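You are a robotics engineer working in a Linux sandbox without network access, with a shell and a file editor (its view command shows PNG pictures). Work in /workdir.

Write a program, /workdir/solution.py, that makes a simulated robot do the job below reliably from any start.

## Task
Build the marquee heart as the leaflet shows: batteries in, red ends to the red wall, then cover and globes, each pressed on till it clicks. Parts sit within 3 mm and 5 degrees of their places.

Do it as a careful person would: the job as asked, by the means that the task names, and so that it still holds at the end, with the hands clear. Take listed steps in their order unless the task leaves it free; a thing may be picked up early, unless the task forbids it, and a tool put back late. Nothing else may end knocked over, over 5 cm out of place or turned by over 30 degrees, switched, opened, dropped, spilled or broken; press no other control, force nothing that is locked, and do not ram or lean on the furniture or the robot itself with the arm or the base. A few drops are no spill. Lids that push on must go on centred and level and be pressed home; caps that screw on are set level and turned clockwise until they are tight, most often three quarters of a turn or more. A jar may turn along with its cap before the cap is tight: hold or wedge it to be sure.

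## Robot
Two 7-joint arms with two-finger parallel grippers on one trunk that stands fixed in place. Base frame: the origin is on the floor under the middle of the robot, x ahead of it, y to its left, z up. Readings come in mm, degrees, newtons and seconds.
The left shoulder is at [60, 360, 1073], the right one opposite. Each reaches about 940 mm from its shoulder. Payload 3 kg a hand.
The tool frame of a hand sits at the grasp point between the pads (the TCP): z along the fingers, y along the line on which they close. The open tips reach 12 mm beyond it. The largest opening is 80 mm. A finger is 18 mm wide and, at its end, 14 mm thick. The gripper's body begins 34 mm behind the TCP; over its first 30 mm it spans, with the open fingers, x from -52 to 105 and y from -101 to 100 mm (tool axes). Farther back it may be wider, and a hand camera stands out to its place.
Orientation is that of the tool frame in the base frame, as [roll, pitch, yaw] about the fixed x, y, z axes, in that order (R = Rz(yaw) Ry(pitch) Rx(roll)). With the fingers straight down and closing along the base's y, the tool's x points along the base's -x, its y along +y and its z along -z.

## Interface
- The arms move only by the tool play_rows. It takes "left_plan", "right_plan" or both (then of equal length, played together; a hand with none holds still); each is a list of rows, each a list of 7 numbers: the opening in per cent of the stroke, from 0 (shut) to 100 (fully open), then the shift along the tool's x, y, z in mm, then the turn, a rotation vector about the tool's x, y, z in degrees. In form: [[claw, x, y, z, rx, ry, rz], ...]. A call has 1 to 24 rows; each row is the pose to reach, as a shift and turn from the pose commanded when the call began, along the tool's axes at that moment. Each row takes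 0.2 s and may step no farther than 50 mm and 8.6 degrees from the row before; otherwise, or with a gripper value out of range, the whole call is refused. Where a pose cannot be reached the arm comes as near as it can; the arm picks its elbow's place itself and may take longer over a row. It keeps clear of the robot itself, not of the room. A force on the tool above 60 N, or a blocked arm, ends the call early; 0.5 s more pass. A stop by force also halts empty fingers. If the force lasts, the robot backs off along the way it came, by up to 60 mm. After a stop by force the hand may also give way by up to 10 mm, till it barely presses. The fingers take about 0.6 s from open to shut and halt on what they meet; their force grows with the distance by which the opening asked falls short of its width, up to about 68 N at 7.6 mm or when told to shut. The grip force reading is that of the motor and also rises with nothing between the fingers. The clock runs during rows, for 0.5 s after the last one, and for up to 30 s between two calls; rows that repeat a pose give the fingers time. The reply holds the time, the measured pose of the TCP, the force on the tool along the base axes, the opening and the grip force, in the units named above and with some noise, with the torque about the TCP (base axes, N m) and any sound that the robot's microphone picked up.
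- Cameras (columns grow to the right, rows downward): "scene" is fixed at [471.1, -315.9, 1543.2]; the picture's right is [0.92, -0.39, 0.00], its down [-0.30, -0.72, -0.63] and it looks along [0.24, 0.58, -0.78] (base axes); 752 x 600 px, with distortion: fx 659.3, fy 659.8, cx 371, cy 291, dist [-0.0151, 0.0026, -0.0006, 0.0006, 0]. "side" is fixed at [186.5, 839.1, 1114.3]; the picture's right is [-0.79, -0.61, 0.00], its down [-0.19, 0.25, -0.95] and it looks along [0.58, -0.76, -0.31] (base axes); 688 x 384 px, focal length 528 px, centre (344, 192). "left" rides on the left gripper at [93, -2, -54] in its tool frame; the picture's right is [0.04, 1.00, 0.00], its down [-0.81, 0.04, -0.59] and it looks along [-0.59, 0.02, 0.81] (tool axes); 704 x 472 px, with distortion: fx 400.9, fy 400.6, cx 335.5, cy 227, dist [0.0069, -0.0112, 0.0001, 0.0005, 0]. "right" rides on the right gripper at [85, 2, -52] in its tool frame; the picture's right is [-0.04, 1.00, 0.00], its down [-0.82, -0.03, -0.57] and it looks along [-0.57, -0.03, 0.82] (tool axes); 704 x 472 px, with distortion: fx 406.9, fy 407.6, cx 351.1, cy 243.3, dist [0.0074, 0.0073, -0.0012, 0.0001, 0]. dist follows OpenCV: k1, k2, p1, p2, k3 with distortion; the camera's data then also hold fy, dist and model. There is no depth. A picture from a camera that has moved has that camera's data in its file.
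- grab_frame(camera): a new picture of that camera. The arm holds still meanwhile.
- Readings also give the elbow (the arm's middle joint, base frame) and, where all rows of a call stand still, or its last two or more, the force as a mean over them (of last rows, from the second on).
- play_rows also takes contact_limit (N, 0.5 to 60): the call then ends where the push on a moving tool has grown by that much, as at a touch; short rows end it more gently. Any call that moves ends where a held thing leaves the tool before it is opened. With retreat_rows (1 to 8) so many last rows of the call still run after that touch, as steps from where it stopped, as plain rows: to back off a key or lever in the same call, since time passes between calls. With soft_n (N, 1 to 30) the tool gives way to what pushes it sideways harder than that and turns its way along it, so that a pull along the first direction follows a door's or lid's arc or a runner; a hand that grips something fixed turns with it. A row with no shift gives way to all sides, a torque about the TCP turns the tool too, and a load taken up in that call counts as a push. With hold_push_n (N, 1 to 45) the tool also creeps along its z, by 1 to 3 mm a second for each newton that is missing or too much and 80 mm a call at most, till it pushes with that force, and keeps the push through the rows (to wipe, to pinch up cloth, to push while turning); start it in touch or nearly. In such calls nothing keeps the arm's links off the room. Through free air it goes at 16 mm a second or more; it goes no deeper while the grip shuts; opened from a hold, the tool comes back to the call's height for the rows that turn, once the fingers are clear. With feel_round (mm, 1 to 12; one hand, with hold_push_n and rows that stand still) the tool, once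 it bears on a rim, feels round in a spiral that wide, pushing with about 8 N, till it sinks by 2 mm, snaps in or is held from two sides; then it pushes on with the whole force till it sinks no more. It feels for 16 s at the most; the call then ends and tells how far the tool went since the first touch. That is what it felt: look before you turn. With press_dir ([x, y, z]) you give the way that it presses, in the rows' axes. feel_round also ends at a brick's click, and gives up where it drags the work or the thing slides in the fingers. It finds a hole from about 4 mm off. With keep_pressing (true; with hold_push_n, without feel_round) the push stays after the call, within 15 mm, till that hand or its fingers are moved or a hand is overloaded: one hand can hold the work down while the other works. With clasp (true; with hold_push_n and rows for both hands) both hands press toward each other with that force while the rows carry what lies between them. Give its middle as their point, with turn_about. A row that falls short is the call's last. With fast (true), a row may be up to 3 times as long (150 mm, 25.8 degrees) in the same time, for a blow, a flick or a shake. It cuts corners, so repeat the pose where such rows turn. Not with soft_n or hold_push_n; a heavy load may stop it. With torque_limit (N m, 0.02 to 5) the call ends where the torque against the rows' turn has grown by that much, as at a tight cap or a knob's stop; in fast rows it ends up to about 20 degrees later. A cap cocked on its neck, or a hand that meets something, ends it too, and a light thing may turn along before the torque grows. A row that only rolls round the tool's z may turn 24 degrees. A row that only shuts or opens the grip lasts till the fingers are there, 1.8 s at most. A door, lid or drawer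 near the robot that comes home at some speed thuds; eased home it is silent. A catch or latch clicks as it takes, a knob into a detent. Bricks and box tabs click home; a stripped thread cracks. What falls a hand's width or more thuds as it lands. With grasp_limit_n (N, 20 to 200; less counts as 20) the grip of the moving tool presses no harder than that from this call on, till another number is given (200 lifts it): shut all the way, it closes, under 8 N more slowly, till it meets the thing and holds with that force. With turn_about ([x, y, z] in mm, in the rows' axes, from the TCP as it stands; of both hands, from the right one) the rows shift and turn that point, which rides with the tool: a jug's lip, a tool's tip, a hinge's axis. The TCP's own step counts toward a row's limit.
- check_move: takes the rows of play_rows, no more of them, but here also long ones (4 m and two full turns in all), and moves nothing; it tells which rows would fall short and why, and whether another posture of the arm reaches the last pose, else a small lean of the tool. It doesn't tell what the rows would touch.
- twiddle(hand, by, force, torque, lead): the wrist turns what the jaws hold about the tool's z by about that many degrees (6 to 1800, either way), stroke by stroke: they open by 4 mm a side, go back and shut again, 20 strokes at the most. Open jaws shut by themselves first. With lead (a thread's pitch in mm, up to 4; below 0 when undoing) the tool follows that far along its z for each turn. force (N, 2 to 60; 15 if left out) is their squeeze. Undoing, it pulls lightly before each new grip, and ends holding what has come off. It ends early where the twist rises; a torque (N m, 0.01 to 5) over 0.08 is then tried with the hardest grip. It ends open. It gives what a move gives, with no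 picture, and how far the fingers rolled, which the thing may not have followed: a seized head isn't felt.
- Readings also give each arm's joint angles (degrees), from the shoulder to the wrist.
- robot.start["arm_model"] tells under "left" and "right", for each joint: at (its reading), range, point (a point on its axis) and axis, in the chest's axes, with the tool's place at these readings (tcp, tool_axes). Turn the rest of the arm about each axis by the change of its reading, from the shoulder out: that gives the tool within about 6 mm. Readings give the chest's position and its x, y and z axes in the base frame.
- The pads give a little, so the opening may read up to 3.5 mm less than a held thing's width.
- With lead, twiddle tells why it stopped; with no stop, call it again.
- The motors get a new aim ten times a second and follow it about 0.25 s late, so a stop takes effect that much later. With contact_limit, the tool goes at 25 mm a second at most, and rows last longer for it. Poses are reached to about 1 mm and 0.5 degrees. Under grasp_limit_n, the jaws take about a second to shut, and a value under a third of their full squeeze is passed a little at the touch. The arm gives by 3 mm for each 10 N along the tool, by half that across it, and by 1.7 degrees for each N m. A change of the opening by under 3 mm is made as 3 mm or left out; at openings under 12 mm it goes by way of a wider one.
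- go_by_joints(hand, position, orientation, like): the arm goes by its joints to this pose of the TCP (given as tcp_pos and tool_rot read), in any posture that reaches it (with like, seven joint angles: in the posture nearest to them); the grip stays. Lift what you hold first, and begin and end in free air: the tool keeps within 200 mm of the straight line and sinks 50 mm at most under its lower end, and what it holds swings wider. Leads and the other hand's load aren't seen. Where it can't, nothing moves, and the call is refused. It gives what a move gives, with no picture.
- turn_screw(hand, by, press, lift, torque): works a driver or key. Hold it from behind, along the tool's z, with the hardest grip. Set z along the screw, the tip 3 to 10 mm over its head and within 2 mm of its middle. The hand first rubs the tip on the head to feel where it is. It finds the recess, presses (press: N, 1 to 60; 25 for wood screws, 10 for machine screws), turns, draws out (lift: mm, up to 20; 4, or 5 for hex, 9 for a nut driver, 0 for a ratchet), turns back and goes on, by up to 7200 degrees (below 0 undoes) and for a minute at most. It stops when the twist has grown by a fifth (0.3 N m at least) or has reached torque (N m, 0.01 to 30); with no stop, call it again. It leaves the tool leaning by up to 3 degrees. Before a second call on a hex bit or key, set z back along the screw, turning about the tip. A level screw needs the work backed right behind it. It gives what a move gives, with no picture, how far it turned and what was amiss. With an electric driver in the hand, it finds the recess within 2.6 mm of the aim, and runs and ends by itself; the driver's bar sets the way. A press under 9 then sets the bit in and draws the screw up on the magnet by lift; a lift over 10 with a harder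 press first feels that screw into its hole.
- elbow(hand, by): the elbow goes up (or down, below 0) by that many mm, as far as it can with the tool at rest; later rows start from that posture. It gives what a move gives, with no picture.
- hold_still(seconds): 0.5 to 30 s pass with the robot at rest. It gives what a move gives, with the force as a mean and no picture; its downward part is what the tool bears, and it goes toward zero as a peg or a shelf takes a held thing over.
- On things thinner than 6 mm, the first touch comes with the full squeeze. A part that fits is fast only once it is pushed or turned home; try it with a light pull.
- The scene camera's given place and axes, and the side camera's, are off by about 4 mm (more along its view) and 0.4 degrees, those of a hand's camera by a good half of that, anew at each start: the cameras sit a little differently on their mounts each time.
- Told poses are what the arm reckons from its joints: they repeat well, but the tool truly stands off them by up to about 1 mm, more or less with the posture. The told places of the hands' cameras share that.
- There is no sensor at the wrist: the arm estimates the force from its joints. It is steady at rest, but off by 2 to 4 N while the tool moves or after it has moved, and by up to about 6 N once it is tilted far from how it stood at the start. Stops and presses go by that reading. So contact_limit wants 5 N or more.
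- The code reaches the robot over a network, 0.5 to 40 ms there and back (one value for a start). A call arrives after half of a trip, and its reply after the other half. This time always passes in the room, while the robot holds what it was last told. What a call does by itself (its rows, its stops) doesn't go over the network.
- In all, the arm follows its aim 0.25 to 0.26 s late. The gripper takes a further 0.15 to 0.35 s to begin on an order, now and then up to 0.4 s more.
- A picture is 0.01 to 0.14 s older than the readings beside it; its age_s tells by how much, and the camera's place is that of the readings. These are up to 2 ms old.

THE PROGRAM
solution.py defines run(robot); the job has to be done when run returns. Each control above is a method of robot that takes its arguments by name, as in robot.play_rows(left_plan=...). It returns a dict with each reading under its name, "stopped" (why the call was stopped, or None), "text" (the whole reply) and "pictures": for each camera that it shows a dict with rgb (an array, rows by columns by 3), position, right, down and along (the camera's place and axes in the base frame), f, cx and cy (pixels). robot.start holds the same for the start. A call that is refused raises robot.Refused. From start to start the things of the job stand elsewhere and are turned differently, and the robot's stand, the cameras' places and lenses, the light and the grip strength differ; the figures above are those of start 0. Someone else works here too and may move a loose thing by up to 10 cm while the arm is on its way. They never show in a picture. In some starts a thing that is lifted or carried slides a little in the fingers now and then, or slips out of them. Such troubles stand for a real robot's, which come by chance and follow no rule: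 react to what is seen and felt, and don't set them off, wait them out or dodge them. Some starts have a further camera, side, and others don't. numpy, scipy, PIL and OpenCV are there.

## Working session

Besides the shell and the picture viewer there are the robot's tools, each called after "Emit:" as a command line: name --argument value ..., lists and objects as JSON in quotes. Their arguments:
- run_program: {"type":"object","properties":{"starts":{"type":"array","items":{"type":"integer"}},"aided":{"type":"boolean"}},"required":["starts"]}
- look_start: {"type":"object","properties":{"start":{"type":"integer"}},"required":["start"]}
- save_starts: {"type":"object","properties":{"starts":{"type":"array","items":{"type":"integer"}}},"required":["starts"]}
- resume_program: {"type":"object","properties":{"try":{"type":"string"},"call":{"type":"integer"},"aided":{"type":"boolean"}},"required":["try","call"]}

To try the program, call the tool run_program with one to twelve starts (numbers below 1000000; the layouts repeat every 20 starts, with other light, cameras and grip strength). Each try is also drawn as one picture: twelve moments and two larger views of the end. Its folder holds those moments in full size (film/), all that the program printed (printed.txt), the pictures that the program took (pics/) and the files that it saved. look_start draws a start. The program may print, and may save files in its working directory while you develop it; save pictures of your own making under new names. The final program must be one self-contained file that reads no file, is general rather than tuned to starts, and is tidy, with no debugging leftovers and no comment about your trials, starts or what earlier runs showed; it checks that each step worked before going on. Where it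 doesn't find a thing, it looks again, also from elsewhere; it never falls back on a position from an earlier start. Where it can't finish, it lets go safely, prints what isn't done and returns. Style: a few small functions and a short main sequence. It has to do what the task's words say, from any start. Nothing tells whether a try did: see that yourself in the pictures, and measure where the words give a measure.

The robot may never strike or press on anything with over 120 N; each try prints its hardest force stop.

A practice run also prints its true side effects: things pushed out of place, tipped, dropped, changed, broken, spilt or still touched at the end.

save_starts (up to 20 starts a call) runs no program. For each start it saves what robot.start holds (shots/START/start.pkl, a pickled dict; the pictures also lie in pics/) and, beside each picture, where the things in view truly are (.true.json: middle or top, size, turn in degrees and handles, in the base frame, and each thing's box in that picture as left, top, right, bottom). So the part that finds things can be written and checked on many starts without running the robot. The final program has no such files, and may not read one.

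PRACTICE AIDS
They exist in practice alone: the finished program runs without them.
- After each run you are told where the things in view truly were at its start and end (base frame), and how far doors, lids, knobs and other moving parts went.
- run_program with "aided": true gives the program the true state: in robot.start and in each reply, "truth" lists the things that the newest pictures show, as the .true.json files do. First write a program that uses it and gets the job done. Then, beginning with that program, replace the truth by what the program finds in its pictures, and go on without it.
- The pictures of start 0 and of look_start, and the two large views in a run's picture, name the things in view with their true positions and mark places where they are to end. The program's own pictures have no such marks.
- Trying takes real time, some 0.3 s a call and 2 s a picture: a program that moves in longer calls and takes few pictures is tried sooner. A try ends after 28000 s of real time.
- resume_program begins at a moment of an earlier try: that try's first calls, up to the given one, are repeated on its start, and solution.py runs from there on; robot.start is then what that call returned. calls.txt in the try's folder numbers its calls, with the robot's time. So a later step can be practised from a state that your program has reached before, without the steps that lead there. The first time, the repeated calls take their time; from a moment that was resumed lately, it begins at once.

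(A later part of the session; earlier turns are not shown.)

```bash
cd /workdir && cat src/50_plan.py src/60_job.py
```

```text
# ---------------------------------------------------------------- planning grasps

# height: of the grasp point above the part's middle; turns: the headings at which the jaws fit the
# part; period: the turn after which the part looks the same; leans: the best first.
Grasp = namedtuple("Grasp", "height turns period leans")
GLOBE_GRASP = Grasp(4.9, range(0, 360, 15), 15, (20, 26, 31, 14))
GRASPS = {"battery": Grasp(8.2, (0, 180), 360, (0, 12, 22, -12)),
          "cover": Grasp(9.1, (0, 90, 180, 270), 180, (12, 22, 0, -12)),
          "white": GLOBE_GRASP, "gold": GLOBE_GRASP}
Plan = namedtuple("Plan", "cost arm pick place")
UNFIT = 100  # the cost from which a plan is not safe to play
HAND = np.vstack([block((-17, 17), range(-100, 101, 10), [-34]),
                  block((-52, -40), range(-24, 25, 12), (-52, -70)),
                  block((80, 112), (-25, 0, 25), (-55, -88))])


def width_of(part, tool):
    if part.kind == "cover":
        return 2 * part.scale * COVER_HALF[np.argmax(abs(tool[:3, 1] @ part.frame[:3, :3]))]
    return part.scale * (13.67 if part.kind == "battery" else 2 * BALL)


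def hand_on(part, turn, lean):
    back = GRASPS[part.kind].height / np.cos(np.radians(lean))
    return part.frame @ hand_at((0, 0, 0), turn, lean) @ frame_at((0, 0, -back))


def fingertips_on(part, tool):
    """The tool, turned as it is, with the lowest part of its shut fingers on top of the part."""
    top = np.r_[part.place[:2], np.vstack(part.clouds())[:, 2].max()]
    return moved(tool, top - carry(tool, (-TIP_HALF * np.clip(6 * tool[2, 0], -0.85, 0.85), 0, TIP)))


class Relief:
    """How high things stand on the table, with a wall for the leaflet behind them."""

    CORNER = np.array([200, -1000])

    def __init__(self, heart, things, without=None):
        self.heights = np.full((2000, 1000), heart.place[2], np.float32)
        rim = heart.at(HEART_OUTLINE + (0, 0, RIM_TOP))
        clouds = [np.vstack([a + ring(3), b + ring(3)]) for a, b in zip(rim, np.roll(rim, 1, 0))]
        clouds += [cloud for thing in [heart, *things] if thing is not without for cloud in thing.clouds()]
        clouds += [ring(27) + (*thing.place[:2], heart.at((0, 0, FLOOR))[2])
                   for thing in things if thing.kind in GLOBES]
        for cloud in sorted(clouds, key=lambda cloud: cloud[:, 2].max()):
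            corners = cv2.convexHull(np.rint(cloud[:, :2] - self.CORNER).astype(np.int32))
            cv2.fillConvexPoly(self.heights, corners, cloud[:, 2].max())
        self.back, self.table = np.vstack(clouds)[:, 0].max() + 15, heart.place[2]

    def room(self, points):
        """The least height of the points above what is under them."""
        columns, rows = np.clip(points[:, :2] - self.CORNER, 0, (999, 1999)).astype(int).T
        return (points[:, 2] - np.maximum(self.heights[rows, columns], self.table + 2 * (points[:, 0] - self.back))).min()


def pose_cost(arm, tool, width, relief):
    """Grows as the arm nears the end of its reach or turn, or the hand nears other things."""
    twist = arm.twist(tool)
    cost = np.exp((arm.stretch(tool) - 690) / 5) + np.exp((abs(twist - 135) - 155) / 4.5) + abs(twist - 15) / 90
    for margin, weight in ((3, UNFIT), (8, 3)):
        finger = np.vstack([block((-x - margin, 0, x + margin), width / 2 + np.linspace(2, thick + margin, 4), [z])
                            for x, thick, z in ((6, 14, TIP), (9, 19, -6))])
        finger = carry(tool, np.vstack([finger, finger * (1, -1, 1)]))
        finger[:, 2] = np.maximum(finger[:, 2], relief.table + 2)
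        cost += weight * (relief.room(finger) < 1)
    return cost + np.exp((1 - relief.room(carry(tool, HAND))) / 3 + 3)


def options(arms, thing, relief):
    """For each arm and way of holding the thing where it is: the least cost and its tool frame."""
    grasp, best = GRASPS[thing.kind], {}
    for arm, (rank, lean), turn in product(arms, enumerate(grasp.leans), grasp.turns):
        tool = hand_on(thing, turn, lean)
        key = arm, lean, turn % grasp.period
        cost = rank / 2 + pose_cost(arm, tool, width_of(thing, tool), relief) if arm.stretch(tool) < 730 else 1e6
        if key not in best or cost < best[key][0]:
            best[key] = cost, tool
    return best


def lined_up(part, goal):
    """The goal's frame, turned about its z to the like heading that is nearest to the part's."""
    period = 1e-6 if part.kind in GLOBES else GRASPS[part.kind].period
    return goal @ frame_at(yaw=period * round(bearing((inv(goal) @ part.frame)[:, 0]) / period))


def placing(arm, seated, relief):
    """The least cost at which the held part comes to that place, and the tool frame for it."""
    tools = [seated.frame @ frame_at(yaw=turn) @ inv(arm.held.frame) for turn in range(0, 360, GRASPS[seated.kind].period)]
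    costs = [pose_cost(arm, tool, width_of(seated, tool), relief) for tool in tools]
    return min(costs), tools[np.argmin(costs)]


def pressing(arms, part, relief):
    """The arm and the tool frame that set the fingertips on the part as squarely as they can."""
    def cost(arm, tool):
        detour = norm((tool - arm.tool)[:3, 3]) / 200 + norm(turn_between(arm.tool, tool)) / 60
        return pose_cost(arm, raised(tool, 3), 0, relief) + 60 * tool[2, 0] + detour

    return min(((arm, fingertips_on(part, hand_at(part.place, heading, lean)))
                for arm, heading, lean in product(arms, range(0, 360, 15), range(0, 33, 4))), key=lambda way: cost(*way))


def joined(picks, places):
    return min((Plan(picks[key][0] + places[key][0], key[0], picks[key][1], places[key][1]) for key in picks),
               key=lambda plan: plan.cost)


# ---------------------------------------------------------------- the job

TRAVEL = 105  # the height above the table at which a hand crosses it
EASY_REACH = 868  # from a shoulder, along the table
JAMMED = 7.5  # a part that stops this far above its seat has not found it
HELD_PUSH, HARDEST_PUSH = 20, 52  # newtons; the jaws hold the first, the second takes the fingertips
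STATIONS = [(690, 210, 1150), (520, 380, 1130), (740, 60, 1060), (720, 480, 1080), (560, 120, 1060)]
ENTRY = {"battery": 10.5, "cover": RIM_TOP + 3.5 - FLOOR, "white": PEG_TOP - DISC_TOP, "gold": PEG_TOP - DISC_TOP}
RESTING = {"battery": BATTERY_ON_REST, "cover": COVER_HALF[2], "white": GLOBE_IN_HOLDER, "gold": GLOBE_IN_HOLDER}

# The steps in the leaflet's order. drop: how far above the seat the jaws must let go for lack of room.
Seat = namedtuple("Seat", "name kind place drop", defaults=[0])
SEATS = [Seat("battery 1", "battery", tuple(BAYS[0])), Seat("battery 2", "battery", tuple(BAYS[1]), 6.5),
         Seat("cover", "cover", tuple(COVER_SEAT)),
         *[Seat(f"{colour} globe {i + 1}", colour, tuple(socket + (0, 0, DISC_TOP + NECK)))
           for first, colour in enumerate(GLOBES) for i, socket in enumerate(SOCKETS[first::2])]]


class Bench:
    def __init__(self, robot):
        self.link = Link(robot)
        self.arms = [Arm(self.link, "left"), Arm(self.link, "right")]
        self.heart, self.red_side, self.loose, self.done = None, None, [], []

    def seated(self, seat):
        frame = self.heart.frame @ frame_at(self.heart.scale * np.array(seat.place), self.red_side)
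        return Thing(seat.kind, frame, self.heart.scale)

    def park(self, arm):
        parked = hand_at((560, 560 * arm.sign, 1130), 30 * arm.sign, 20)
        if norm((parked - arm.tool)[:3, 3]) > 20:
            arm.travel(parked, 880)
        if arm.wound_up:
            arm.unwind()

    def go(self, arm, goal):
        for other in self.arms:
            if other is not arm or arm.wound_up:
                self.park(other)
        arm.travel(goal, self.heart.place[2] + TRAVEL if self.heart else 0)

    def look_at(self, arm, place, height, aside=0):
        heading = arm.outward(place)
        tool = hand_at(place + (0, 0, height), heading, 28) @ frame_at((0, aside, 0))
        while arm.stretch(tool) > 690:
            tool = moved(tool, carry(frame_at(yaw=heading), (-10, 0, 0)))
        self.go(arm, tool)
        return arm.look()

    def nearer(self, place):
        return min(self.arms, key=lambda arm: norm(place - arm.shoulder))

    def measure_heart(self, heart):
        """Gets the kit's size, the table's height and the red wall's side from two closer views."""
        views = [self.look_at(self.nearer(heart.place), heart.place, 180, aside) for aside in (80, -80)]
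        heart = best_fit(views[:1], heart, (20, 20, 30, 0, 0, 5, 0), 12)
        for reach in (8, 2):
            heart = fit(views, heart, (20, 20, 30, 0, 0, 5, 0.1), reach)
        self.red_side = red_wall_side(views, heart)
        note("measured", heart, "red", self.red_side, "** RED" * bool(self.red_side), views=views)  #D
        return heart if heart.match > 0.6 else None

    def lacking(self, kind):
        needed = sum(seat.kind == kind and seat not in self.done for seat in SEATS)
        return needed - sum(part.kind == kind for part in self.loose)

    def spot(self, view, kinds):
        """Brings the list of loose parts up to date with what this view shows."""
        finders = {FINDERS[kind] for kind in kinds}
        found = [thing for finder in finders for thing in finder(view, self.heart)
                 if not any(seat.kind == thing.kind and norm(thing.place - self.seated(seat).place) < 20 for seat in self.done)]
        self.loose = distinct(self.loose + found)

    def survey(self):
        """Looks from one station after another till the heart and all loose parts are found."""
        heart, views, self.loose = None, [], []
        for (x, y, z), arm in product(STATIONS, self.arms):
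            station = hand_at((x, y * arm.sign, z), 0, 33)
            self.go(arm, station)
            views.append(arm.look())
            if not heart and self.heart:
                heart = find_heart(views[-1], self.heart.place[2], self.heart.scale, 0)
            elif not heart:
                heart = find_heart(views[-1], 740, 1.0, 25)
                heart = heart and self.measure_heart(heart)
            self.heart = heart or self.heart
            while heart and views:
                last = views[-1]  #D
                self.spot(views.pop(), [kind for kind in FINDERS if self.lacking(kind) > 0])
                note("survey", *self.loose, views=[last])  #D
            if heart and all(self.lacking(kind) <= 0 for kind in FINDERS):
                return
        if not heart:
            raise Miss("the heart is not to be seen")

    def relief(self, without=None):
        return Relief(self.heart, self.loose + [self.seated(seat) for seat in self.done if seat.kind != "battery"], without)

    def choose(self, seat):
        """The part for this seat that also leaves the other seats of its kind a part in reach."""
        seats = [seat] + [other for other in SEATS if other.kind == seat.kind and other not in [seat, *self.done]]
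        parts = [part for part in self.loose if part.kind == seat.kind][:len(seats)]
        if not parts:
            raise Miss("no such part is to be seen")
        relief = self.relief()
        places = [options(self.arms, self.seated(seat), relief) for seat in seats]
        plans = {part: [joined(picks, place) for place in places]
                 for part in parts for picks in [options(self.arms, part, self.relief(part))]}
        order = min(permutations(parts), key=lambda order: sum(plans[part][i].cost for i, part in enumerate(order)))
        plan = plans[order[0]][0]
        note("==", seat.name, plan.arm.side, plan.cost, [(plan.arm.twist(t), plan.arm.stretch(t)) for t in plan[2:]], np.degrees(np.arcsin(plan.pick[2, 0])))  #D
        if plan.cost > 3 * UNFIT:
            raise Miss("neither hand can bring the part to its seat")
        return order[0], plan

    def close_look(self, part, plan):
        """Looks at the part twice on the way down to it and tells where it truly is."""
        arm, held = plan.arm, inv(plan.pick) @ part.frame
        arm.opening = FULL_OPEN
        self.go(arm, raised(plan.pick, 75))
        views = [arm.look()]
        found = [thing for thing in distinct(FINDERS[part.kind](views[0], self.heart))
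                 if thing.kind == part.kind and norm(thing.place - part.place) < 15]
        note("near", *found, views=views)  #D
        if not found:
            raise Miss("the part is no longer there")
        part = part.put(lined_up(part, found[0].frame))
        arm.move(raised(part.frame @ inv(held), 28), 20)
        views.append(arm.look())
        solids, turn = SOLIDS[part.kind][:1], 5 * (part.kind not in GLOBES)
        part = best_fit(views, part, (5, 5, 5, 0, 0, turn, 0), 1.5, solids=solids)
        ray, rise = part.place - views[1].place, self.heart.at((0, 0, RESTING[part.kind]))[2] - part.place[2]
        if abs(rise) < 3.5:
            resting = part.put(moved(part.frame, ray * rise / ray[2]))
            part = best_fit(views[1:], resting, (5, 5, 0.2, 0, 0, turn, 0.003), 1.5, solids=solids)
        note("pick", part, rise, part.scale / self.heart.scale, views=views)  #D
        if part.match < 0.5 or norm(turn_between(part.frame @ inv(held), plan.pick)) > 12:
            raise Miss("the part has moved")
        return part.put(part.frame, self.heart.scale), part.frame @ inv(held)

    def pick(self, part, plan):
        arm = plan.arm
        self.loose.remove(part)
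        part, tool = self.close_look(part, plan)
        width = width_of(part, tool)
        arm.grip(width + 8)
        arm.move(tool, 5, contact_limit=12)
        arm.settle(tool)
        held = inv(arm.tool) @ part.frame
        held[1, 3] = 0
        arm.grip(0)
        note("width", arm.reading("grip_width"), width)  #D
        if not -5 < arm.reading("grip_width") - width < 2:
            arm.grip(width + 8)
            raise Miss("the jaws did not close on the part")
        arm.held, arm.source = part.put(held), part
        arm.move(raised(arm.tool, 20), 7)
        return arm

    def track_heart(self, view, hidden):
        heart = best_fit([view], self.heart, (8, 8, 1, 0, 0, 4, 0), 5,
                         hidden + [cloud for seat in self.done for cloud in self.seated(seat).clouds()])
        note("heart", heart, heart.place - self.heart.place, views=[view])  #D
        if heart.match < 0.6:
            raise Miss("the heart has moved")
        self.heart = heart

    def put_down(self, arm, spot):
        """Lowers the held part at that spot till it touches, and lets go."""
        tool = placing(arm, spot, self.relief())[1]
        self.go(arm, raised(tool, 30))
        arm.settle(raised(tool, 15))
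        arm.glide(raised(tool, -15), 2, contact_limit=6)
        arm.let_go(8)

    def aim(self, arm, seat):
        """Brings the held part over its seat, looking at both; gives the tool's frame at the seat."""
        cost, tool = placing(arm, self.seated(seat), self.relief())
        if cost > 3 * UNFIT:
            self.put_down(arm, arm.source)
            raise Miss("the seat is out of reach with this hold")
        self.go(arm, raised(tool, 45))
        for height in (ENTRY[seat.kind] + 7, ENTRY[seat.kind] + 3):
            view = arm.look()
            held = find_in_hand(view.within(arm.tool), arm.held)
            note("held", held.place, held.place - arm.held.place, held.put(arm.tool @ held.frame), "tilt", norm(turn_between(held.frame, arm.held.frame)), arm.reading("grip_width"), "** slid" * bool(norm(turn_between(held.frame, arm.held.frame)) > 1 or norm(held.place - arm.held.place) > 2.5), views=[view])  #D
            if held.match < 0.45:
                self.put_down(arm, arm.source)
                raise Miss("the part does not sit right in the hand")
            arm.held = held
            self.track_heart(view, held.put(arm.tool @ held.frame).clouds())
            tool = lined_up(held.put(tool @ held.frame), self.seated(seat).frame) @ inv(held.frame)
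            arm.settle(raised(tool, height))
        return tool

    def set_on(self, arm, seat):
        """Lowers the held part into its seat, pushes as hard as the jaws allow and lets go."""
        tool = self.aim(arm, seat)
        rest, height, clicks = arm.push, tool[2, 3], self.link.clicks + 1
        note("goal", tool[:3, 3], "rest", rest)  #D
        arm.glide(raised(tool, seat.drop), 2, contact_limit=10)
        if not seat.drop:
            arm.press(rest + 8, height - 2.5, clicks)
            if arm.tool[2, 3] > height + JAMMED:
                arm.feel_for_seat()
                note("** felt", arm.tool[:3, 3] - tool[:3, 3], arm.push - rest)  #D
            if arm.tool[2, 3] > height + JAMMED and self.link.clicks < clicks:
                raise Miss("the part does not find its seat")
            arm.press(rest + HELD_PUSH, height - 2.5, clicks)
            arm.ease_to(rest + 5)
        arm.let_go(3.6 if seat.drop else 7)

    def press_home(self, seat):
        """Sees that the part stands at its seat, and pushes it down with the shut fingertips."""
        arm, tool = pressing(self.arms, self.seated(seat), self.relief())
        arm.opening = 0
        self.go(arm, raised(tool, 40))
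        view = arm.look()
        self.track_heart(view, self.seated(seat).clouds())
        part = self.seated(seat)
        seen = best_fit([view], part, (2, 2, 5, 0, 0, 0, 0), 4)
        note("after", seen, seen.place - part.place, arm.side, "lean", np.degrees(np.arcsin(tool[2, 0])), arm.twist(tool), arm.stretch(tool), views=[view])  #D
        if seen.match < 0.4 or norm((seen.place - part.place)[:2]) > 7:
            raise Miss("the part does not stand at its seat")
        touching = fingertips_on(part, tool)
        arm.settle(raised(touching, 12))
        rest, clicks = arm.push, self.link.clicks + 1
        arm.glide(touching, 2, contact_limit=10)
        arm.press(rest + HARDEST_PUSH, touching[2, 3] - 2.5, clicks)
        arm.ease_to(rest)
        arm.glide(raised(arm.tool, 35), 8)

    def secure(self, seats):
        """Presses the newest part, and then any that may have popped off, till all have clicked."""
        for seat in seats[-1:] * 2 + [seat for seat in reversed(seats) if seat.kind != "battery"]:
            if self.link.clicks < len(seats):
                self.press_home(seat)
        if self.link.clicks < len(seats):
            raise Miss("the part does not click home")
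        self.done, self.link.clicks = seats, len(seats)

    def install(self, seat):
        arm = next((arm for arm in self.arms if arm.held), None) or self.pick(*self.choose(seat))
        self.set_on(arm, seat)
        self.secure([*self.done, seat])
        note("after snap")  #D

    def draw_near(self, seat):
        """Slides the heart a little by its cover if a socket lies at the end of the arms' reach."""
        cover = self.seated(seat)
        way = max(((self.nearer(socket).shoulder - socket) * (1, 1, 0) for socket in self.heart.at(SOCKETS)), key=norm)
        if norm(way) > EASY_REACH:
            holds = options(self.arms, cover, Relief(self.heart, self.loose))
            (arm, *_), (_, tool) = min(holds.items(), key=lambda hold: hold[1][0])
            arm.opening = min(width_of(cover, tool) + 12, FULL_OPEN)
            self.go(arm, raised(tool, 30))
            arm.move(tool, 5, contact_limit=12)
            arm.grip(0)
            arm.glide(moved(tool, way / norm(way) * min(norm(way) - EASY_REACH + 10, 36)), 4, contact_limit=20)
            self.heart = self.heart.put(moved(self.heart.frame, (arm.tool - tool)[:3, 3] * (1, 1, 0)))
            note("** slid heart", (arm.tool - tool)[:3, 3], arm.reading("wrist_force"))  #D
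            arm.let_go(7)
            self.track_heart(arm.look(), [])
        self.secure(self.done)

    def recover(self):
        """After a miss: feels whether a part is still in the hand, and looks for everything anew."""
        for arm in self.arms:
            if arm.held:
                arm.grip(0)
                if arm.reading("grip_width") < 8:
                    arm.let_go(FULL_OPEN)
                    note("** dropped", views=[arm.look()])  #D
        self.survey()

    def insist(self, step, seat):
        for attempt in range(5):
            try:
                if attempt:
                    self.recover()
                return step(seat)
            except Miss as miss:
                note("MISS", miss)  #D
                print(f"{seat.name}: {miss}")
        raise Miss(f"no way on at the {seat.name}")

    def wake(self):
        """Raises both hands and measures their cameras on the way to the parking places."""
        for arm in self.arms:
            arm.move(hand_at((560, 330 * arm.sign, 1120), 180, 0))
        for arm in self.arms:
            arm.calibrate([hand_at((x, y * arm.sign, 1130), heading * arm.sign, lean)
                           for x, y, heading, lean in ((620, 330, 130, 0), (660, 400, 80, 15), (560, 560, 30, 20))])

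    def leave(self):
        for arm in self.arms:
            if arm.held:
                with suppress(Miss):
                    self.put_down(arm, arm.source)
        for arm in self.arms:
            with suppress(Miss):
                self.park(arm)


def run(robot):
    bench = Bench(robot)
    try:
        bench.wake()
        bench.survey()
        for seat in SEATS:
            bench.insist(bench.install, seat)
            if seat.kind == "cover":
                bench.insist(bench.draw_near, seat)
    except Miss as miss:
        note("SAY", miss)  #D
        print(f"Not done ({miss}):", ", ".join(seat.name for seat in SEATS if seat not in bench.done))
    bench.leave()
```

```bash
cd /workdir && cat build.py ed.py dev/sum.py dev/debug.py && python3 build.py && wc -l solution.py
```

```text
import sys,glob,re
s=''.join(open(f).read() for f in sorted(glob.glob('/workdir/src/*.py')))
if 'final' in sys.argv: s=''.join(l for l in s.splitlines(True) if not l.rstrip().endswith('#D'))
else:
    for f in sys.argv[1:]: s+='\n'+open(f).read()
    s+=open('/workdir/dev/debug.py').read()
compile(s,'s','exec'); open('/workdir/solution.py','w').write(s); print(len(s.splitlines()),'lines')
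import glob
def rep(a,b,n=1):
    hits=[f for f in sorted(glob.glob('/workdir/src/*.py')) if a in open(f).read()]
    total=sum(open(f).read().count(a) for f in hits)
    assert total==n,(total,a)
    for f in hits: s=open(f).read(); open(f,'w').write(s.replace(a,b))
def between(a,b,new):
    """replace from the start of a up to (not including) b"""
    f,=[f for f in sorted(glob.glob('/workdir/src/*.py')) if a in open(f).read()]
    s=open(f).read(); assert s.count(a)==1,a; i=s.index(a); j=s.index(b,i+len(a)) if b else len(s)
    open(f,'w').write(s[:i]+new+s[j:])
"""compact summary of runs: python3 dev/sum.py 008 [-v]"""
import sys,glob,re
for d in sorted(glob.glob(f'/workdir/runs/{sys.argv[1]}*'),key=lambda d:int(d.split('start')[1])):
    L=open(d+'/notes.txt').read().splitlines(); T='\n'.join(L)
    f=lambda pat:[float(x) for x in re.findall(pat,T)]
    mn=lambda pat:'%.2f'%min(f(pat),default=-1)
    print(d.split('/')[-1],'snaps',T.count('after snap'),L[-1],'| min match pick',mn(r' pick .* m(\d\S+)'),'held',mn(r' held .*? m([\d.]+)'),'heart',mn(r' heart heart.* m(\d\S+)'),'after',mn(r' after .* m(\d\S+)'),'s',re.findall(r'measured.* s(\S+)',T))
    seat=''; hi=[]
    for l in L:
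        if ' == ' in l: seat=re.sub(r'(\w)\w*( globe)? ?',r'\1',l.split(' == ')[1].split(' left')[0].split(' right')[0]); 
        if re.search(r'MISS|!!|Error|SAY|\*\*',l): print('    ',seat,l[:230])
        if ' press ' in l:
            P=[(float(a),float(b)) for a,b in re.findall(r'(-?[\d.]+)/(-?\d+)',l)]
            j=max([b for a,b in P if a>5.5],default=-9)
            hi.append(f"{seat}:{P[0][0]:.0f}"+(f"J{j:.0f}" if j>-9 else '')+f">{P[-1][0]:.0f}/{P[-1][1]:.0f}"+('x' if 'NOCLICK' in l else ''))
    if '-v' in sys.argv: print('    ',*hi)


# ---- development only
import pickle as _pk, traceback as _tb, time as _time
_LOG = dict(calls=0, t=0, n=0, truth=[], pics=0); _OUT = open("notes.txt", "w")
_NAMES = {'heart': 'marquee heart', 'cover': 'battery cover', 'white': 'white globe', 'gold': 'gold globe', 'battery': 'battery'}
def _fmt(x):
    if isinstance(x, Thing):
        s = f"{x.kind}{_fmt(x.place)} y{bearing(x.frame[:, 0]):.1f} m{x.match:.2f}" + (f" s{x.scale:.3f}" if x.kind == 'heart' else '')
        if abs(x.frame[2, 2]) < .9995: s += f" up{_fmt(x.frame[:3, 2] * 10)}"
        T = [t for t in _LOG['truth'] if t['name'] == _NAMES.get(x.kind) and 'centre' in t]
        if T:
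            p = x.at({'heart': (0, 0, 12.75), 'white': (0, 0, -4.93), 'gold': (0, 0, -4.93)}.get(x.kind, (0, 0, 0)))
            t = min(T, key=lambda t: norm(p - t['centre'])); s += f" err{_fmt(p - t['centre'])}"
        return s
    if isinstance(x, (np.ndarray, list, tuple)) and np.ndim(x): return "[" + " ".join(_fmt(v) for v in x) + "]"
    if isinstance(x, (float, np.floating, np.ndarray)): return f"{x:.2f}" if abs(x) < 1.5 else f"{x:.1f}"
    return str(x)
def note(*a, views=()):
    tags = []
    for v in views:
        tags.append(f"#{v.pic}")
        with open("marks.pkl", "ab") as f: _pk.dump((v.pic, str(a[0]), [(t.kind, t.frame, t.scale, t.match) for t in a if isinstance(t, Thing)]), f)
    print(f"c{_LOG['calls']} t{_LOG['t']:.0f}", *map(_fmt, a), *tags, file=_OUT, flush=True)
_vinit = View.__init__
def _init(self, picture, shift, cast, hidden):
    _vinit(self, picture, shift, cast, hidden); self.pic = _LOG['pics']
    p = dict(picture); p['rgb'] = cv2.imencode('.jpg', p['rgb'][:, :, ::-1], [cv2.IMWRITE_JPEG_QUALITY, 98, cv2.IMWRITE_JPEG_SAMPLING_FACTOR, cv2.IMWRITE_JPEG_SAMPLING_FACTOR_444])[1]
    with open("views.pkl", "ab") as f: _pk.dump((self.pic, p, shift, cast, hidden, _LOG['truth'], _LOG.get('last')), f)
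View.__init__ = _init
class _Spy:
    def __init__(s, r): s._r = r; s.start = r.start; s.Refused = r.Refused; s._f = open("moves.txt", "w")
    def __getattr__(s, n):
        def call(**k):
            r = getattr(s._r, n)(**k); _LOG['calls'] += 1; _LOG['t'] = r.get('t', _LOG['t'])
            if n == 'grab_frame': _LOG['truth'] = r.get('truth') or []; _LOG['pics'] += 1
            else: _LOG['last'] = {a: b for a, b in r.items() if a.startswith(('left_', 'right_'))}
            for h in ('left', 'right'):
                if h + '_plan' in k:
                    print(f"c{_LOG['calls']} t{r['t']}", h[0], len(k[h + '_plan']), _fmt(k[h + '_plan'][-1]), {a: b for a, b in k.items() if 'plan' not in a} or '', '->', *[_fmt(r[h + '_' + q]) for q in ('tcp_pos', 'tool_rot', 'wrist_force', 'grip_width')], 'j7', r[h + '_joint angles'][6], r['stopped'] or '', r.get('heard') or '', file=s._f, flush=True)
            if r.get('heard') not in (None, '', 'snap') or (r.get('stopped') and 'contact_limit' not in k): note('!!', r.get('heard'), r.get('stopped'))
            return r
        return call
_run = run
def run(robot):
    try: _run(_Spy(robot))
    except Exception: note(_tb.format_exc()); print(_tb.format_exc()[-300:])
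    note('end cpu', _time.process_time())
1090 lines
1090 solution.py
```

Emit:
run_program --starts '[219,214,216,204,224,225,226,227]'

```text
start 219: the program ran to its end; ended at 538 s after 440 calls; force stops 0; side effects: none; picture: runs/022_start219/film.png
truly, at the start (base frame, mm): battery middle [641.0, 141.0, 753.0], turned -104.0 degrees; battery middle [680.0, 131.0, 753.0], turned -104.0 degrees; battery cover middle [671.0, -286.0, 749.0], turned 103.0 degrees; white globe middle [762.0, -300.0, 763.0], turned -84.0 degrees; white globe middle [803.0, 89.0, 763.0], turned -114.0 degrees; white globe middle [862.0, 100.0, 763.0], turned 67.0 degrees; white globe middle [739.0, -356.0, 763.0], turned 1.0 degrees; gold globe middle [792.0, 148.0, 763.0], turned 123.0 degrees; gold globe middle [794.0, -379.0, 763.0], turned -180.0 degrees; gold globe middle [817.0, -323.0, 763.0], turned -125.0 degrees; gold globe middle [851.0, 159.0, 763.0], turned -91.0 degrees; battery rest middle [660.0, 136.0, 746.0], turned -104.0 degrees; globe holder middle [827.0, 124.0, 744.0], turned -79.0 degrees; globe holder middle [778.0, -340.0, 744.0], turned -112.0 degrees; marquee heart middle [794.0, -49.0, 751.0], turned -129.0 degrees; sugar tin middle [833.0, 345.0, 747.0], turned -115.0 degrees
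truly, at the end (base frame, mm): battery middle [781.0, -48.0, 761.0], turned -129.0 degrees; battery middle [759.0, -30.0, 761.0], turned -131.0 degrees; battery cover middle [770.0, -39.0, 761.0], turned 50.0 degrees; white globe middle [725.0, -138.0, 773.0], turned -63.0 degrees; white globe middle [704.0, 15.0, 773.0], turned -93.0 degrees; white globe middle [859.0, 23.0, 773.0], turned 42.0 degrees; white globe middle [813.0, -75.0, 773.0], turned 6.0 degrees; gold globe middle [781.0, 25.0, 773.0], turned 83.0 degrees; gold globe middle [875.0, -43.0, 773.0], turned -146.0 degrees; gold globe middle [794.0, -142.0, 773.0], turned -105.0 degrees; gold globe middle [709.0, -62.0, 773.0], turned -116.0 degrees; pink mailer right inner wall middle [767.0, 548.0, 740.0], turned to 0.0 degrees (shut 90.0, open 0.0)
truly, parts that move: pink mailer right inner wall turns from 90 (shut) to 0 (open) degrees: 0 at the start, 0 to 0 on the way, 0 at the end; pink mailer right wall top turns from 90 (shut) to 0 (open) degrees: 0 at the start, 0 to 0 on the way, 0 at the end; pink mailer right lid wing turns from 90 (shut) to 0 (open) degrees: 0 at the start, 0 to 0 on the way, 0 at the end

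start 214: the program ran to its end; ended at 381 s after 317 calls; force stops 0; side effects: none; picture: runs/022_start214/film.png
truly, at the start (base frame, mm): battery middle [586.0, 243.0, 754.0], turned -89.0 degrees; battery middle [625.0, 244.0, 754.0], turned -89.0 degrees; battery cover middle [613.0, -159.0, 750.0], turned 8.0 degrees; white globe middle [724.0, 239.0, 764.0], turned -148.0 degrees; white globe middle [699.0, -213.0, 764.0], turned -20.0 degrees; white globe middle [799.0, 208.0, 764.0], turned 159.0 degrees; white globe middle [756.0, -210.0, 764.0], turned -86.0 degrees; gold globe middle [746.0, 186.0, 764.0], turned 121.0 degrees; gold globe middle [702.0, -270.0, 764.0], turned 123.0 degrees; gold globe middle [760.0, -267.0, 764.0], turned -86.0 degrees; gold globe middle [778.0, 261.0, 764.0], turned -96.0 degrees; battery rest middle [605.0, 244.0, 747.0], turned -89.0 degrees; globe holder middle [729.0, -240.0, 745.0], turned -87.0 degrees; globe holder middle [762.0, 224.0, 745.0], turned -68.0 degrees; marquee heart middle [712.0, -3.0, 752.0], turned -54.0 degrees; sugar tin middle [699.0, 444.0, 749.0], turned -137.0 degrees
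truly, at the end (base frame, mm): battery middle [706.0, -9.0, 761.0], turned -54.0 degrees; battery middle [728.0, 7.0, 761.0], turned -53.0 degrees; battery cover middle [717.0, -1.0, 762.0], turned -53.0 degrees; white globe middle [680.0, 96.0, 773.0], turned -157.0 degrees; white globe middle [760.0, 31.0, 773.0], turned 2.0 degrees; white globe middle [652.0, -49.0, 773.0], turned 120.0 degrees; white globe middle [799.0, -65.0, 773.0], turned -79.0 degrees; gold globe middle [746.0, 97.0, 773.0], turned 112.0 degrees; gold globe middle [818.0, -2.0, 773.0], turned 145.0 degrees; gold globe middle [661.0, 24.0, 773.0], turned -51.0 degrees; gold globe middle [725.0, -62.0, 773.0], turned -150.0 degrees; pink mailer right front ear middle [634.0, 596.0, 741.0], turned to -0.0 degrees (shut 90.0, open 0.0); sugar tin middle [699.0, 444.0, 749.0], turned -137.0 degrees; pink mailer right outer wall middle [724.0, 617.0, 741.0], turned to -0.0 degrees (shut 90.0, open 0.0); pink mailer right wall top middle [736.0, 583.0, 741.0], turned to 0.0 degrees (shut 90.0, open 0.0); pink mailer right inner wall middle [749.0, 549.0, 741.0], turned to 0.0 degrees (shut 90.0, open 0.0)
truly, parts that move: pink mailer right inner wall turns from 90 (shut) to 0 (open) degrees: 0 at the start, 0 to 0 on the way, 0 at the end; pink mailer right front ear turns from 90 (shut) to 0 (open) degrees: -0 at the start, -0 to -0 on the way, -0 at the end; pink mailer front wall turns from 90 (shut) to 0 (open) degrees: 0 at the start, 0 to 0 on the way, 0 at the end; pink mailer right outer wall turns from 90 (shut) to 0 (open) degrees: -0 at the start, -0 to -0 on the way, -0 at the end; pink mailer right wall top turns from 90 (shut) to 0 (open) degrees: 0 at the start, 0 to 0 on the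 way, 0 at the end

start 216: the program ran to its end; ended at 537 s after 443 calls; force stops 0; side effects: none; picture: runs/022_start216/film.png
truly, at the start (base frame, mm): battery middle [616.0, 201.0, 751.0], turned 107.0 degrees; battery middle [654.0, 213.0, 751.0], turned 107.0 degrees; battery cover middle [564.0, -269.0, 747.0], turned -6.0 degrees; white globe middle [735.0, 240.0, 761.0], turned -73.0 degrees; white globe middle [746.0, 182.0, 761.0], turned 5.0 degrees; white globe middle [764.0, -269.0, 761.0], turned -126.0 degrees; white globe middle [803.0, 193.0, 761.0], turned -48.0 degrees; gold globe middle [793.0, 250.0, 761.0], turned -65.0 degrees; gold globe middle [767.0, -327.0, 761.0], turned -106.0 degrees; gold globe middle [823.0, -266.0, 761.0], turned -97.0 degrees; gold globe middle [826.0, -324.0, 761.0], turned 165.0 degrees; battery rest middle [636.0, 206.0, 744.0], turned -73.0 degrees; globe holder middle [769.0, 216.0, 742.0], turned -80.0 degrees; globe holder middle [795.0, -296.0, 742.0], turned -87.0 degrees; marquee heart middle [685.0, -55.0, 749.0], turned -51.0 degrees; sugar tin middle [669.0, 427.0, 746.0], turned -62.0 degrees
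truly, at the end (base frame, mm): battery middle [680.0, -56.0, 758.0], turned -53.0 degrees; battery middle [701.0, -39.0, 758.0], turned -51.0 degrees; battery cover middle [690.0, -48.0, 759.0], turned -52.0 degrees; white globe middle [733.0, -14.0, 771.0], turned -50.0 degrees; white globe middle [625.0, -99.0, 771.0], turned -16.0 degrees; white globe middle [776.0, -110.0, 771.0], turned -118.0 degrees; white globe middle [649.0, 50.0, 771.0], turned -54.0 degrees; gold globe middle [700.0, -110.0, 771.0], turned -109.0 degrees; gold globe middle [632.0, -24.0, 771.0], turned -83.0 degrees; gold globe middle [716.0, 52.0, 771.0], turned -74.0 degrees; gold globe middle [793.0, -45.0, 771.0], turned -172.0 degrees; pink mailer right inner wall middle [563.0, 530.0, 738.0], turned to 0.0 degrees (shut 90.0, open 0.0); sugar tin middle [669.0, 427.0, 746.0], turned -62.0 degrees
truly, parts that move: pink mailer right inner wall turns from 90 (shut) to 0 (open) degrees: 0 at the start, 0 to 0 on the way, 0 at the end; pink mailer right back ear turns from 90 (shut) to 0 (open) degrees: 0 at the start, 0 to 0 on the way, 0 at the end; pink mailer right lid wing turns from 90 (shut) to 0 (open) degrees: 0 at the start, 0 to 0 on the way, 0 at the end; pink mailer right wall top turns from 90 (shut) to 0 (open) degrees: 0 at the start, 0 to 0 on the way, 0 at the end; pink mailer right outer wall turns from 90 (shut) to 0 (open) degrees: -0 at the start, -0 to -0 on the way, -0 at the end; pink mailer right front ear turns from 90 (shut) to 0 (open) degrees: -0 at the start, -0 to -0 on the way, -0 at the end; pink mailer back wall turns from 90 (shut) to 0 (open) degrees: -0 at the start, -0 to -0 on the way, -0 at the end

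start 204: the program ran to its end; ended at 951 s after 647 calls; force stops 0; side effects: none; picture: runs/022_start204/film.png
truly, at the start (base frame, mm): battery middle [618.0, 28.0, 745.0], turned -137.0 degrees; battery middle [645.0, -1.0, 745.0], turned -137.0 degrees; battery cover middle [485.0, -454.0, 741.0], turned 81.0 degrees; white globe middle [748.0, 53.0, 755.0], turned -92.0 degrees; white globe middle [760.0, -4.0, 755.0], turned -25.0 degrees; white globe middle [806.0, 65.0, 755.0], turned -39.0 degrees; white globe middle [817.0, 7.0, 755.0], turned -91.0 degrees; gold globe middle [632.0, -410.0, 755.0], turned 20.0 degrees; gold globe middle [634.0, -468.0, 755.0], turned 17.0 degrees; gold globe middle [691.0, -408.0, 755.0], turned -31.0 degrees; gold globe middle [693.0, -466.0, 755.0], turned -35.0 degrees; battery rest middle [631.0, 14.0, 738.0], turned -137.0 degrees; globe holder middle [783.0, 30.0, 736.0], turned -79.0 degrees; globe holder middle [662.0, -438.0, 736.0], turned -88.0 degrees; marquee heart middle [668.0, -207.0, 743.0], turned -55.0 degrees; sugar tin middle [784.0, 264.0, 739.0], turned -125.0 degrees
truly, at the end (base frame, mm): battery middle [673.0, -217.0, 752.0], turned -53.0 degrees; battery middle [695.0, -201.0, 752.0], turned -54.0 degrees; battery cover middle [684.0, -209.0, 753.0], turned 126.0 degrees; white globe middle [767.0, -276.0, 765.0], turned -116.0 degrees; white globe middle [728.0, -177.0, 765.0], turned -20.0 degrees; white globe middle [647.0, -110.0, 765.0], turned -64.0 degrees; white globe middle [617.0, -258.0, 765.0], turned -130.0 degrees; gold globe middle [787.0, -212.0, 765.0], turned 26.0 degrees; gold globe middle [714.0, -111.0, 765.0], turned 53.0 degrees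; gold globe middle [691.0, -272.0, 765.0], turned -55.0 degrees; gold globe middle [627.0, -183.0, 765.0], turned 1.0 degrees; globe holder middle [662.0, -438.0, 736.0], turned -88.0 degrees; pink mailer left front ear middle [714.0, 514.0, 732.0], turned to -0.0 degrees (shut 90.0, open 0.0)
truly, parts that move: pink mailer front wall turns from 90 (shut) to 0 (open) degrees: 0 at the start, 0 to 0 on the way, 0 at the end; pink mailer left front ear turns from 90 (shut) to 0 (open) degrees: -0 at the start, -0 to -0 on the way, -0 at the end; pink mailer left inner wall turns from 90 (shut) to 0 (open) degrees: -0 at the start, -0 to -0 on the way, -0 at the end; pink mailer left wall top turns from 90 (shut) to 0 (open) degrees: -0 at the start, -0 to -0 on the way, -0 at the end; pink mailer right front ear turns from 90 (shut) to 0 (open) degrees: -0 at the start, -0 to -0 on the way, -0 at the end; pink mailer left outer wall turns from 90 (shut) to 0 (open) degrees: -0 at the start, -0 to -0 on the way, -0 at the end; pink mailer right inner wall turns from 90 (shut) to 0 (open) degrees: 0 at the start, 0 to 0 on the way, 0 at the end
cover: the part does not find its seat
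cover: the part does not find its seat
cover: the part does not find its seat
cover: the part does not find its seat

start 224: the program ran to its end; ended at 570 s after 478 calls; force stops 0; side effects: none; picture: runs/022_start224/film.png
truly, at the start (base frame, mm): battery middle [618.0, 28.0, 745.0], turned -137.0 degrees; battery middle [645.0, -1.0, 745.0], turned -137.0 degrees; battery cover middle [485.0, -454.0, 741.0], turned 81.0 degrees; white globe middle [748.0, 53.0, 755.0], turned -92.0 degrees; white globe middle [760.0, -4.0, 755.0], turned -25.0 degrees; white globe middle [806.0, 65.0, 755.0], turned -39.0 degrees; white globe middle [817.0, 7.0, 755.0], turned -91.0 degrees; gold globe middle [632.0, -410.0, 755.0], turned 20.0 degrees; gold globe middle [634.0, -468.0, 755.0], turned 17.0 degrees; gold globe middle [691.0, -408.0, 755.0], turned -31.0 degrees; gold globe middle [693.0, -466.0, 755.0], turned -35.0 degrees; battery rest middle [631.0, 14.0, 738.0], turned -137.0 degrees; globe holder middle [662.0, -438.0, 736.0], turned -88.0 degrees; globe holder middle [783.0, 30.0, 736.0], turned -79.0 degrees; marquee heart middle [668.0, -207.0, 743.0], turned -55.0 degrees; sugar tin middle [784.0, 264.0, 739.0], turned -125.0 degrees
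truly, at the end (base frame, mm): battery middle [684.0, -195.0, 752.0], turned -55.0 degrees; battery middle [662.0, -211.0, 752.0], turned -55.0 degrees; battery cover middle [673.0, -203.0, 753.0], turned 125.0 degrees; white globe middle [755.0, -270.0, 765.0], turned -117.0 degrees; white globe middle [718.0, -172.0, 765.0], turned -20.0 degrees; white globe middle [638.0, -103.0, 765.0], turned -68.0 degrees; white globe middle [605.0, -251.0, 765.0], turned -101.0 degrees; gold globe middle [679.0, -266.0, 765.0], turned -5.0 degrees; gold globe middle [776.0, -207.0, 765.0], turned 37.0 degrees; gold globe middle [705.0, -105.0, 765.0], turned -11.0 degrees; gold globe middle [616.0, -176.0, 765.0], turned -1.0 degrees; globe holder middle [662.0, -438.0, 736.0], turned -88.0 degrees
truly, parts that move: pink mailer front wall turns from 90 (shut) to 0 (open) degrees: 0 at the start, 0 to 0 on the way, 0 at the end; pink mailer left front ear turns from 90 (shut) to 0 (open) degrees: -0 at the start, -0 to -0 on the way, -0 at the end; pink mailer left inner wall turns from 90 (shut) to 0 (open) degrees: -0 at the start, -0 to -0 on the way, -0 at the end; pink mailer left wall top turns from 90 (shut) to 0 (open) degrees: -0 at the start, -0 to -0 on the way, -0 at the end; pink mailer right front ear turns from 90 (shut) to 0 (open) degrees: -0 at the start, -0 to -0 on the way, -0 at the end

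start 225: the program ran to its end; ended at 442 s after 367 calls; force stops 0; side effects: none; picture: runs/022_start225/film.png
truly, at the start (base frame, mm): battery middle [620.0, 169.0, 751.0], turned -124.0 degrees; battery middle [653.0, 146.0, 751.0], turned -124.0 degrees; battery cover middle [774.0, -361.0, 748.0], turned -71.0 degrees; white globe middle [792.0, 229.0, 762.0], turned 173.0 degrees; white globe middle [660.0, -312.0, 762.0], turned -141.0 degrees; white globe middle [599.0, -313.0, 762.0], turned 72.0 degrees; white globe middle [800.0, 143.0, 762.0], turned -123.0 degrees; gold globe middle [598.0, -252.0, 762.0], turned 71.0 degrees; gold globe middle [839.0, 190.0, 762.0], turned 131.0 degrees; gold globe middle [659.0, -251.0, 762.0], turned -50.0 degrees; gold globe middle [754.0, 182.0, 762.0], turned -30.0 degrees; globe holder middle [629.0, -282.0, 742.0], turned -89.0 degrees; battery rest middle [636.0, 158.0, 744.0], turned -124.0 degrees; marquee heart middle [740.0, -62.0, 750.0], turned -153.0 degrees; sugar tin middle [778.0, 329.0, 746.0], turned -117.0 degrees; globe holder middle [796.0, 186.0, 742.0], turned -130.0 degrees
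truly, at the end (base frame, mm): battery middle [736.0, -56.0, 759.0], turned -156.0 degrees; battery middle [749.0, -81.0, 759.0], turned -154.0 degrees; battery cover middle [743.0, -68.0, 760.0], turned 25.0 degrees; white globe middle [660.0, -141.0, 772.0], turned 138.0 degrees; white globe middle [767.0, -119.0, 772.0], turned -175.0 degrees; white globe middle [850.0, -49.0, 772.0], turned 112.0 degrees; white globe middle [705.0, 9.0, 772.0], turned -143.0 degrees; gold globe middle [837.0, -117.0, 772.0], turned 82.0 degrees; gold globe middle [780.0, -15.0, 772.0], turned 142.0 degrees; gold globe middle [721.0, -173.0, 772.0], turned -54.0 degrees; gold globe middle [678.0, -64.0, 772.0], turned -45.0 degrees; pink mailer left front ear middle [707.0, 678.0, 738.0], turned to -0.0 degrees (shut 90.0, open 0.0); pink mailer front wall middle [767.0, 579.0, 738.0], turned to 0.0 degrees (shut 90.0, open 0.0)
truly, parts that move: pink mailer right front ear turns from 90 (shut) to 0 (open) degrees: -0 at the start, -0 to -0 on the way, -0 at the end; pink mailer front wall turns from 90 (shut) to 0 (open) degrees: 0 at the start, 0 to 0 on the way, 0 at the end; pink mailer left front ear turns from 90 (shut) to 0 (open) degrees: -0 at the start, -0 to -0 on the way, -0 at the end; pink mailer right inner wall turns from 90 (shut) to 0 (open) degrees: 0 at the start, 0 to 0 on the way, 0 at the end

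start 226: the program ran to its end; ended at 460 s after 385 calls; force stops 0; side effects: none; picture: runs/022_start226/film.png
truly, at the start (base frame, mm): battery middle [643.0, 212.0, 756.0], turned 87.0 degrees; battery middle [683.0, 210.0, 756.0], turned 87.0 degrees; battery cover middle [604.0, -250.0, 753.0], turned 110.0 degrees; white globe middle [713.0, -267.0, 767.0], turned 174.0 degrees; white globe middle [793.0, 197.0, 767.0], turned -111.0 degrees; white globe middle [849.0, 262.0, 767.0], turned 113.0 degrees; white globe middle [790.0, -230.0, 767.0], turned -121.0 degrees; gold globe middle [733.0, -210.0, 767.0], turned 142.0 degrees; gold globe middle [789.0, 257.0, 767.0], turned -91.0 degrees; gold globe middle [853.0, 202.0, 767.0], turned 156.0 degrees; gold globe middle [770.0, -287.0, 767.0], turned 6.0 degrees; pink mailer right inner wall middle [615.0, 644.0, 743.0], turned to 0.0 degrees (shut 90.0, open 0.0); pink mailer right front ear middle [636.0, 766.0, 743.0], turned to -0.0 degrees (shut 90.0, open 0.0); pink mailer right wall top middle [645.0, 663.0, 743.0], turned to 0.0 degrees (shut 90.0, open 0.0); pink mailer right outer wall middle [676.0, 683.0, 743.0], turned to -0.0 degrees (shut 90.0, open 0.0); globe holder middle [752.0, -249.0, 748.0], turned -109.0 degrees
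truly, at the end (base frame, mm): battery middle [777.0, 17.0, 764.0], turned -99.0 degrees; battery middle [750.0, 22.0, 764.0], turned -99.0 degrees; battery cover middle [763.0, 19.0, 765.0], turned 81.0 degrees; white globe middle [776.0, -89.0, 777.0], turned 173.0 degrees; white globe middle [819.0, 11.0, 777.0], turned -134.0 degrees; white globe middle [809.0, 118.0, 777.0], turned 90.0 degrees; white globe middle [679.0, 33.0, 777.0], turned -103.0 degrees; gold globe middle [723.0, -31.0, 777.0], turned 149.0 degrees; gold globe middle [857.0, 69.0, 777.0], turned -114.0 degrees; gold globe middle [741.0, 80.0, 777.0], turned 149.0 degrees; gold globe middle [837.0, -57.0, 777.0], turned 42.0 degrees; pink mailer right inner wall middle [615.0, 644.0, 743.0], turned to 0.0 degrees (shut 90.0, open 0.0); pink mailer right wall top middle [645.0, 663.0, 743.0], turned to 0.0 degrees (shut 90.0, open 0.0); pink mailer right outer wall middle [676.0, 683.0, 743.0], turned to -0.0 degrees (shut 90.0, open 0.0); pink mailer right back ear middle [734.0, 613.0, 743.0], turned to 0.0 degrees (shut 90.0, open 0.0); pink mailer right front ear middle [636.0, 766.0, 743.0], turned to -0.0 degrees (shut 90.0, open 0.0)
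truly, parts that move: pink mailer right inner wall turns from 90 (shut) to 0 (open) degrees: 0 at the start, 0 to 0 on the way, 0 at the end; pink mailer right front ear turns from 90 (shut) to 0 (open) degrees: -0 at the start, -0 to -0 on the way, -0 at the end; pink mailer right wall top turns from 90 (shut) to 0 (open) degrees: 0 at the start, 0 to 0 on the way, 0 at the end; pink mailer right outer wall turns from 90 (shut) to 0 (open) degrees: -0 at the start, -0 to -0 on the way, -0 at the end; pink mailer right lid wing turns from 90 (shut) to 0 (open) degrees: 0 at the start, 0 to 0 on the way, 0 at the end; pink mailer right back ear turns from 90 (shut) to 0 (open) degrees: 0 at the start, 0 to 0 on the way, 0 at the end; pink mailer tuck flap turns from 90 (shut) to 0 (open) degrees: -0 at the start, -0 to -0 on the way, -0 at the end

start 227: the program ran to its end; ended at 481 s after 392 calls; force stops 0; side effects: none; picture: runs/022_start227/film.png
truly, at the start (base frame, mm): battery middle [621.0, -112.0, 748.0], turned 140.0 degrees; battery middle [595.0, -143.0, 748.0], turned 140.0 degrees; battery cover middle [632.0, 308.0, 744.0], turned 172.0 degrees; white globe middle [807.0, -133.0, 758.0], turned -36.0 degrees; white globe middle [816.0, 324.0, 758.0], turned 126.0 degrees; white globe middle [737.0, -182.0, 758.0], turned -77.0 degrees; white globe middle [796.0, -193.0, 758.0], turned -15.0 degrees; gold globe middle [748.0, -122.0, 758.0], turned 51.0 degrees; gold globe middle [824.0, 384.0, 758.0], turned -141.0 degrees; gold globe middle [764.0, 391.0, 758.0], turned 106.0 degrees; gold globe middle [756.0, 332.0, 758.0], turned -153.0 degrees
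truly, at the end (base frame, mm): battery middle [792.0, 114.0, 756.0], turned -110.0 degrees; battery middle [766.0, 123.0, 756.0], turned -109.0 degrees; battery cover middle [779.0, 119.0, 756.0], turned 69.0 degrees; white globe middle [698.0, 148.0, 769.0], turned -11.0 degrees; white globe middle [842.0, 207.0, 769.0], turned 105.0 degrees; white globe middle [832.0, 99.0, 769.0], turned -37.0 degrees; white globe middle [770.0, 10.0, 769.0], turned -5.0 degrees; gold globe middle [729.0, 77.0, 769.0], turned 76.0 degrees; gold globe middle [768.0, 183.0, 769.0], turned -176.0 degrees; gold globe middle [880.0, 150.0, 769.0], turned 85.0 degrees; gold globe middle [836.0, 29.0, 769.0], turned 172.0 degrees; sugar tin middle [686.0, 538.0, 743.0], turned 44.0 degrees; pink mailer right inner wall middle [593.0, 712.0, 734.0], turned to 0.0 degrees (shut 90.0, open 0.0); pink mailer right wall top middle [612.0, 742.0, 734.0], turned to 0.0 degrees (shut 90.0, open 0.0)
truly, parts that move: pink mailer right inner wall turns from 90 (shut) to 0 (open) degrees: 0 at the start, 0 to 0 on the way, 0 at the end; pink mailer right wall top turns from 90 (shut) to 0 (open) degrees: 0 at the start, 0 to 0 on the way, 0 at the end; pink mailer right lid wing turns from 90 (shut) to 0 (open) degrees: 0 at the start, 0 to 0 on the way, 0 at the end; pink mailer right back ear turns from 90 (shut) to 0 (open) degrees: 0 at the start, 0 to 0 on the way, 0 at the end
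```

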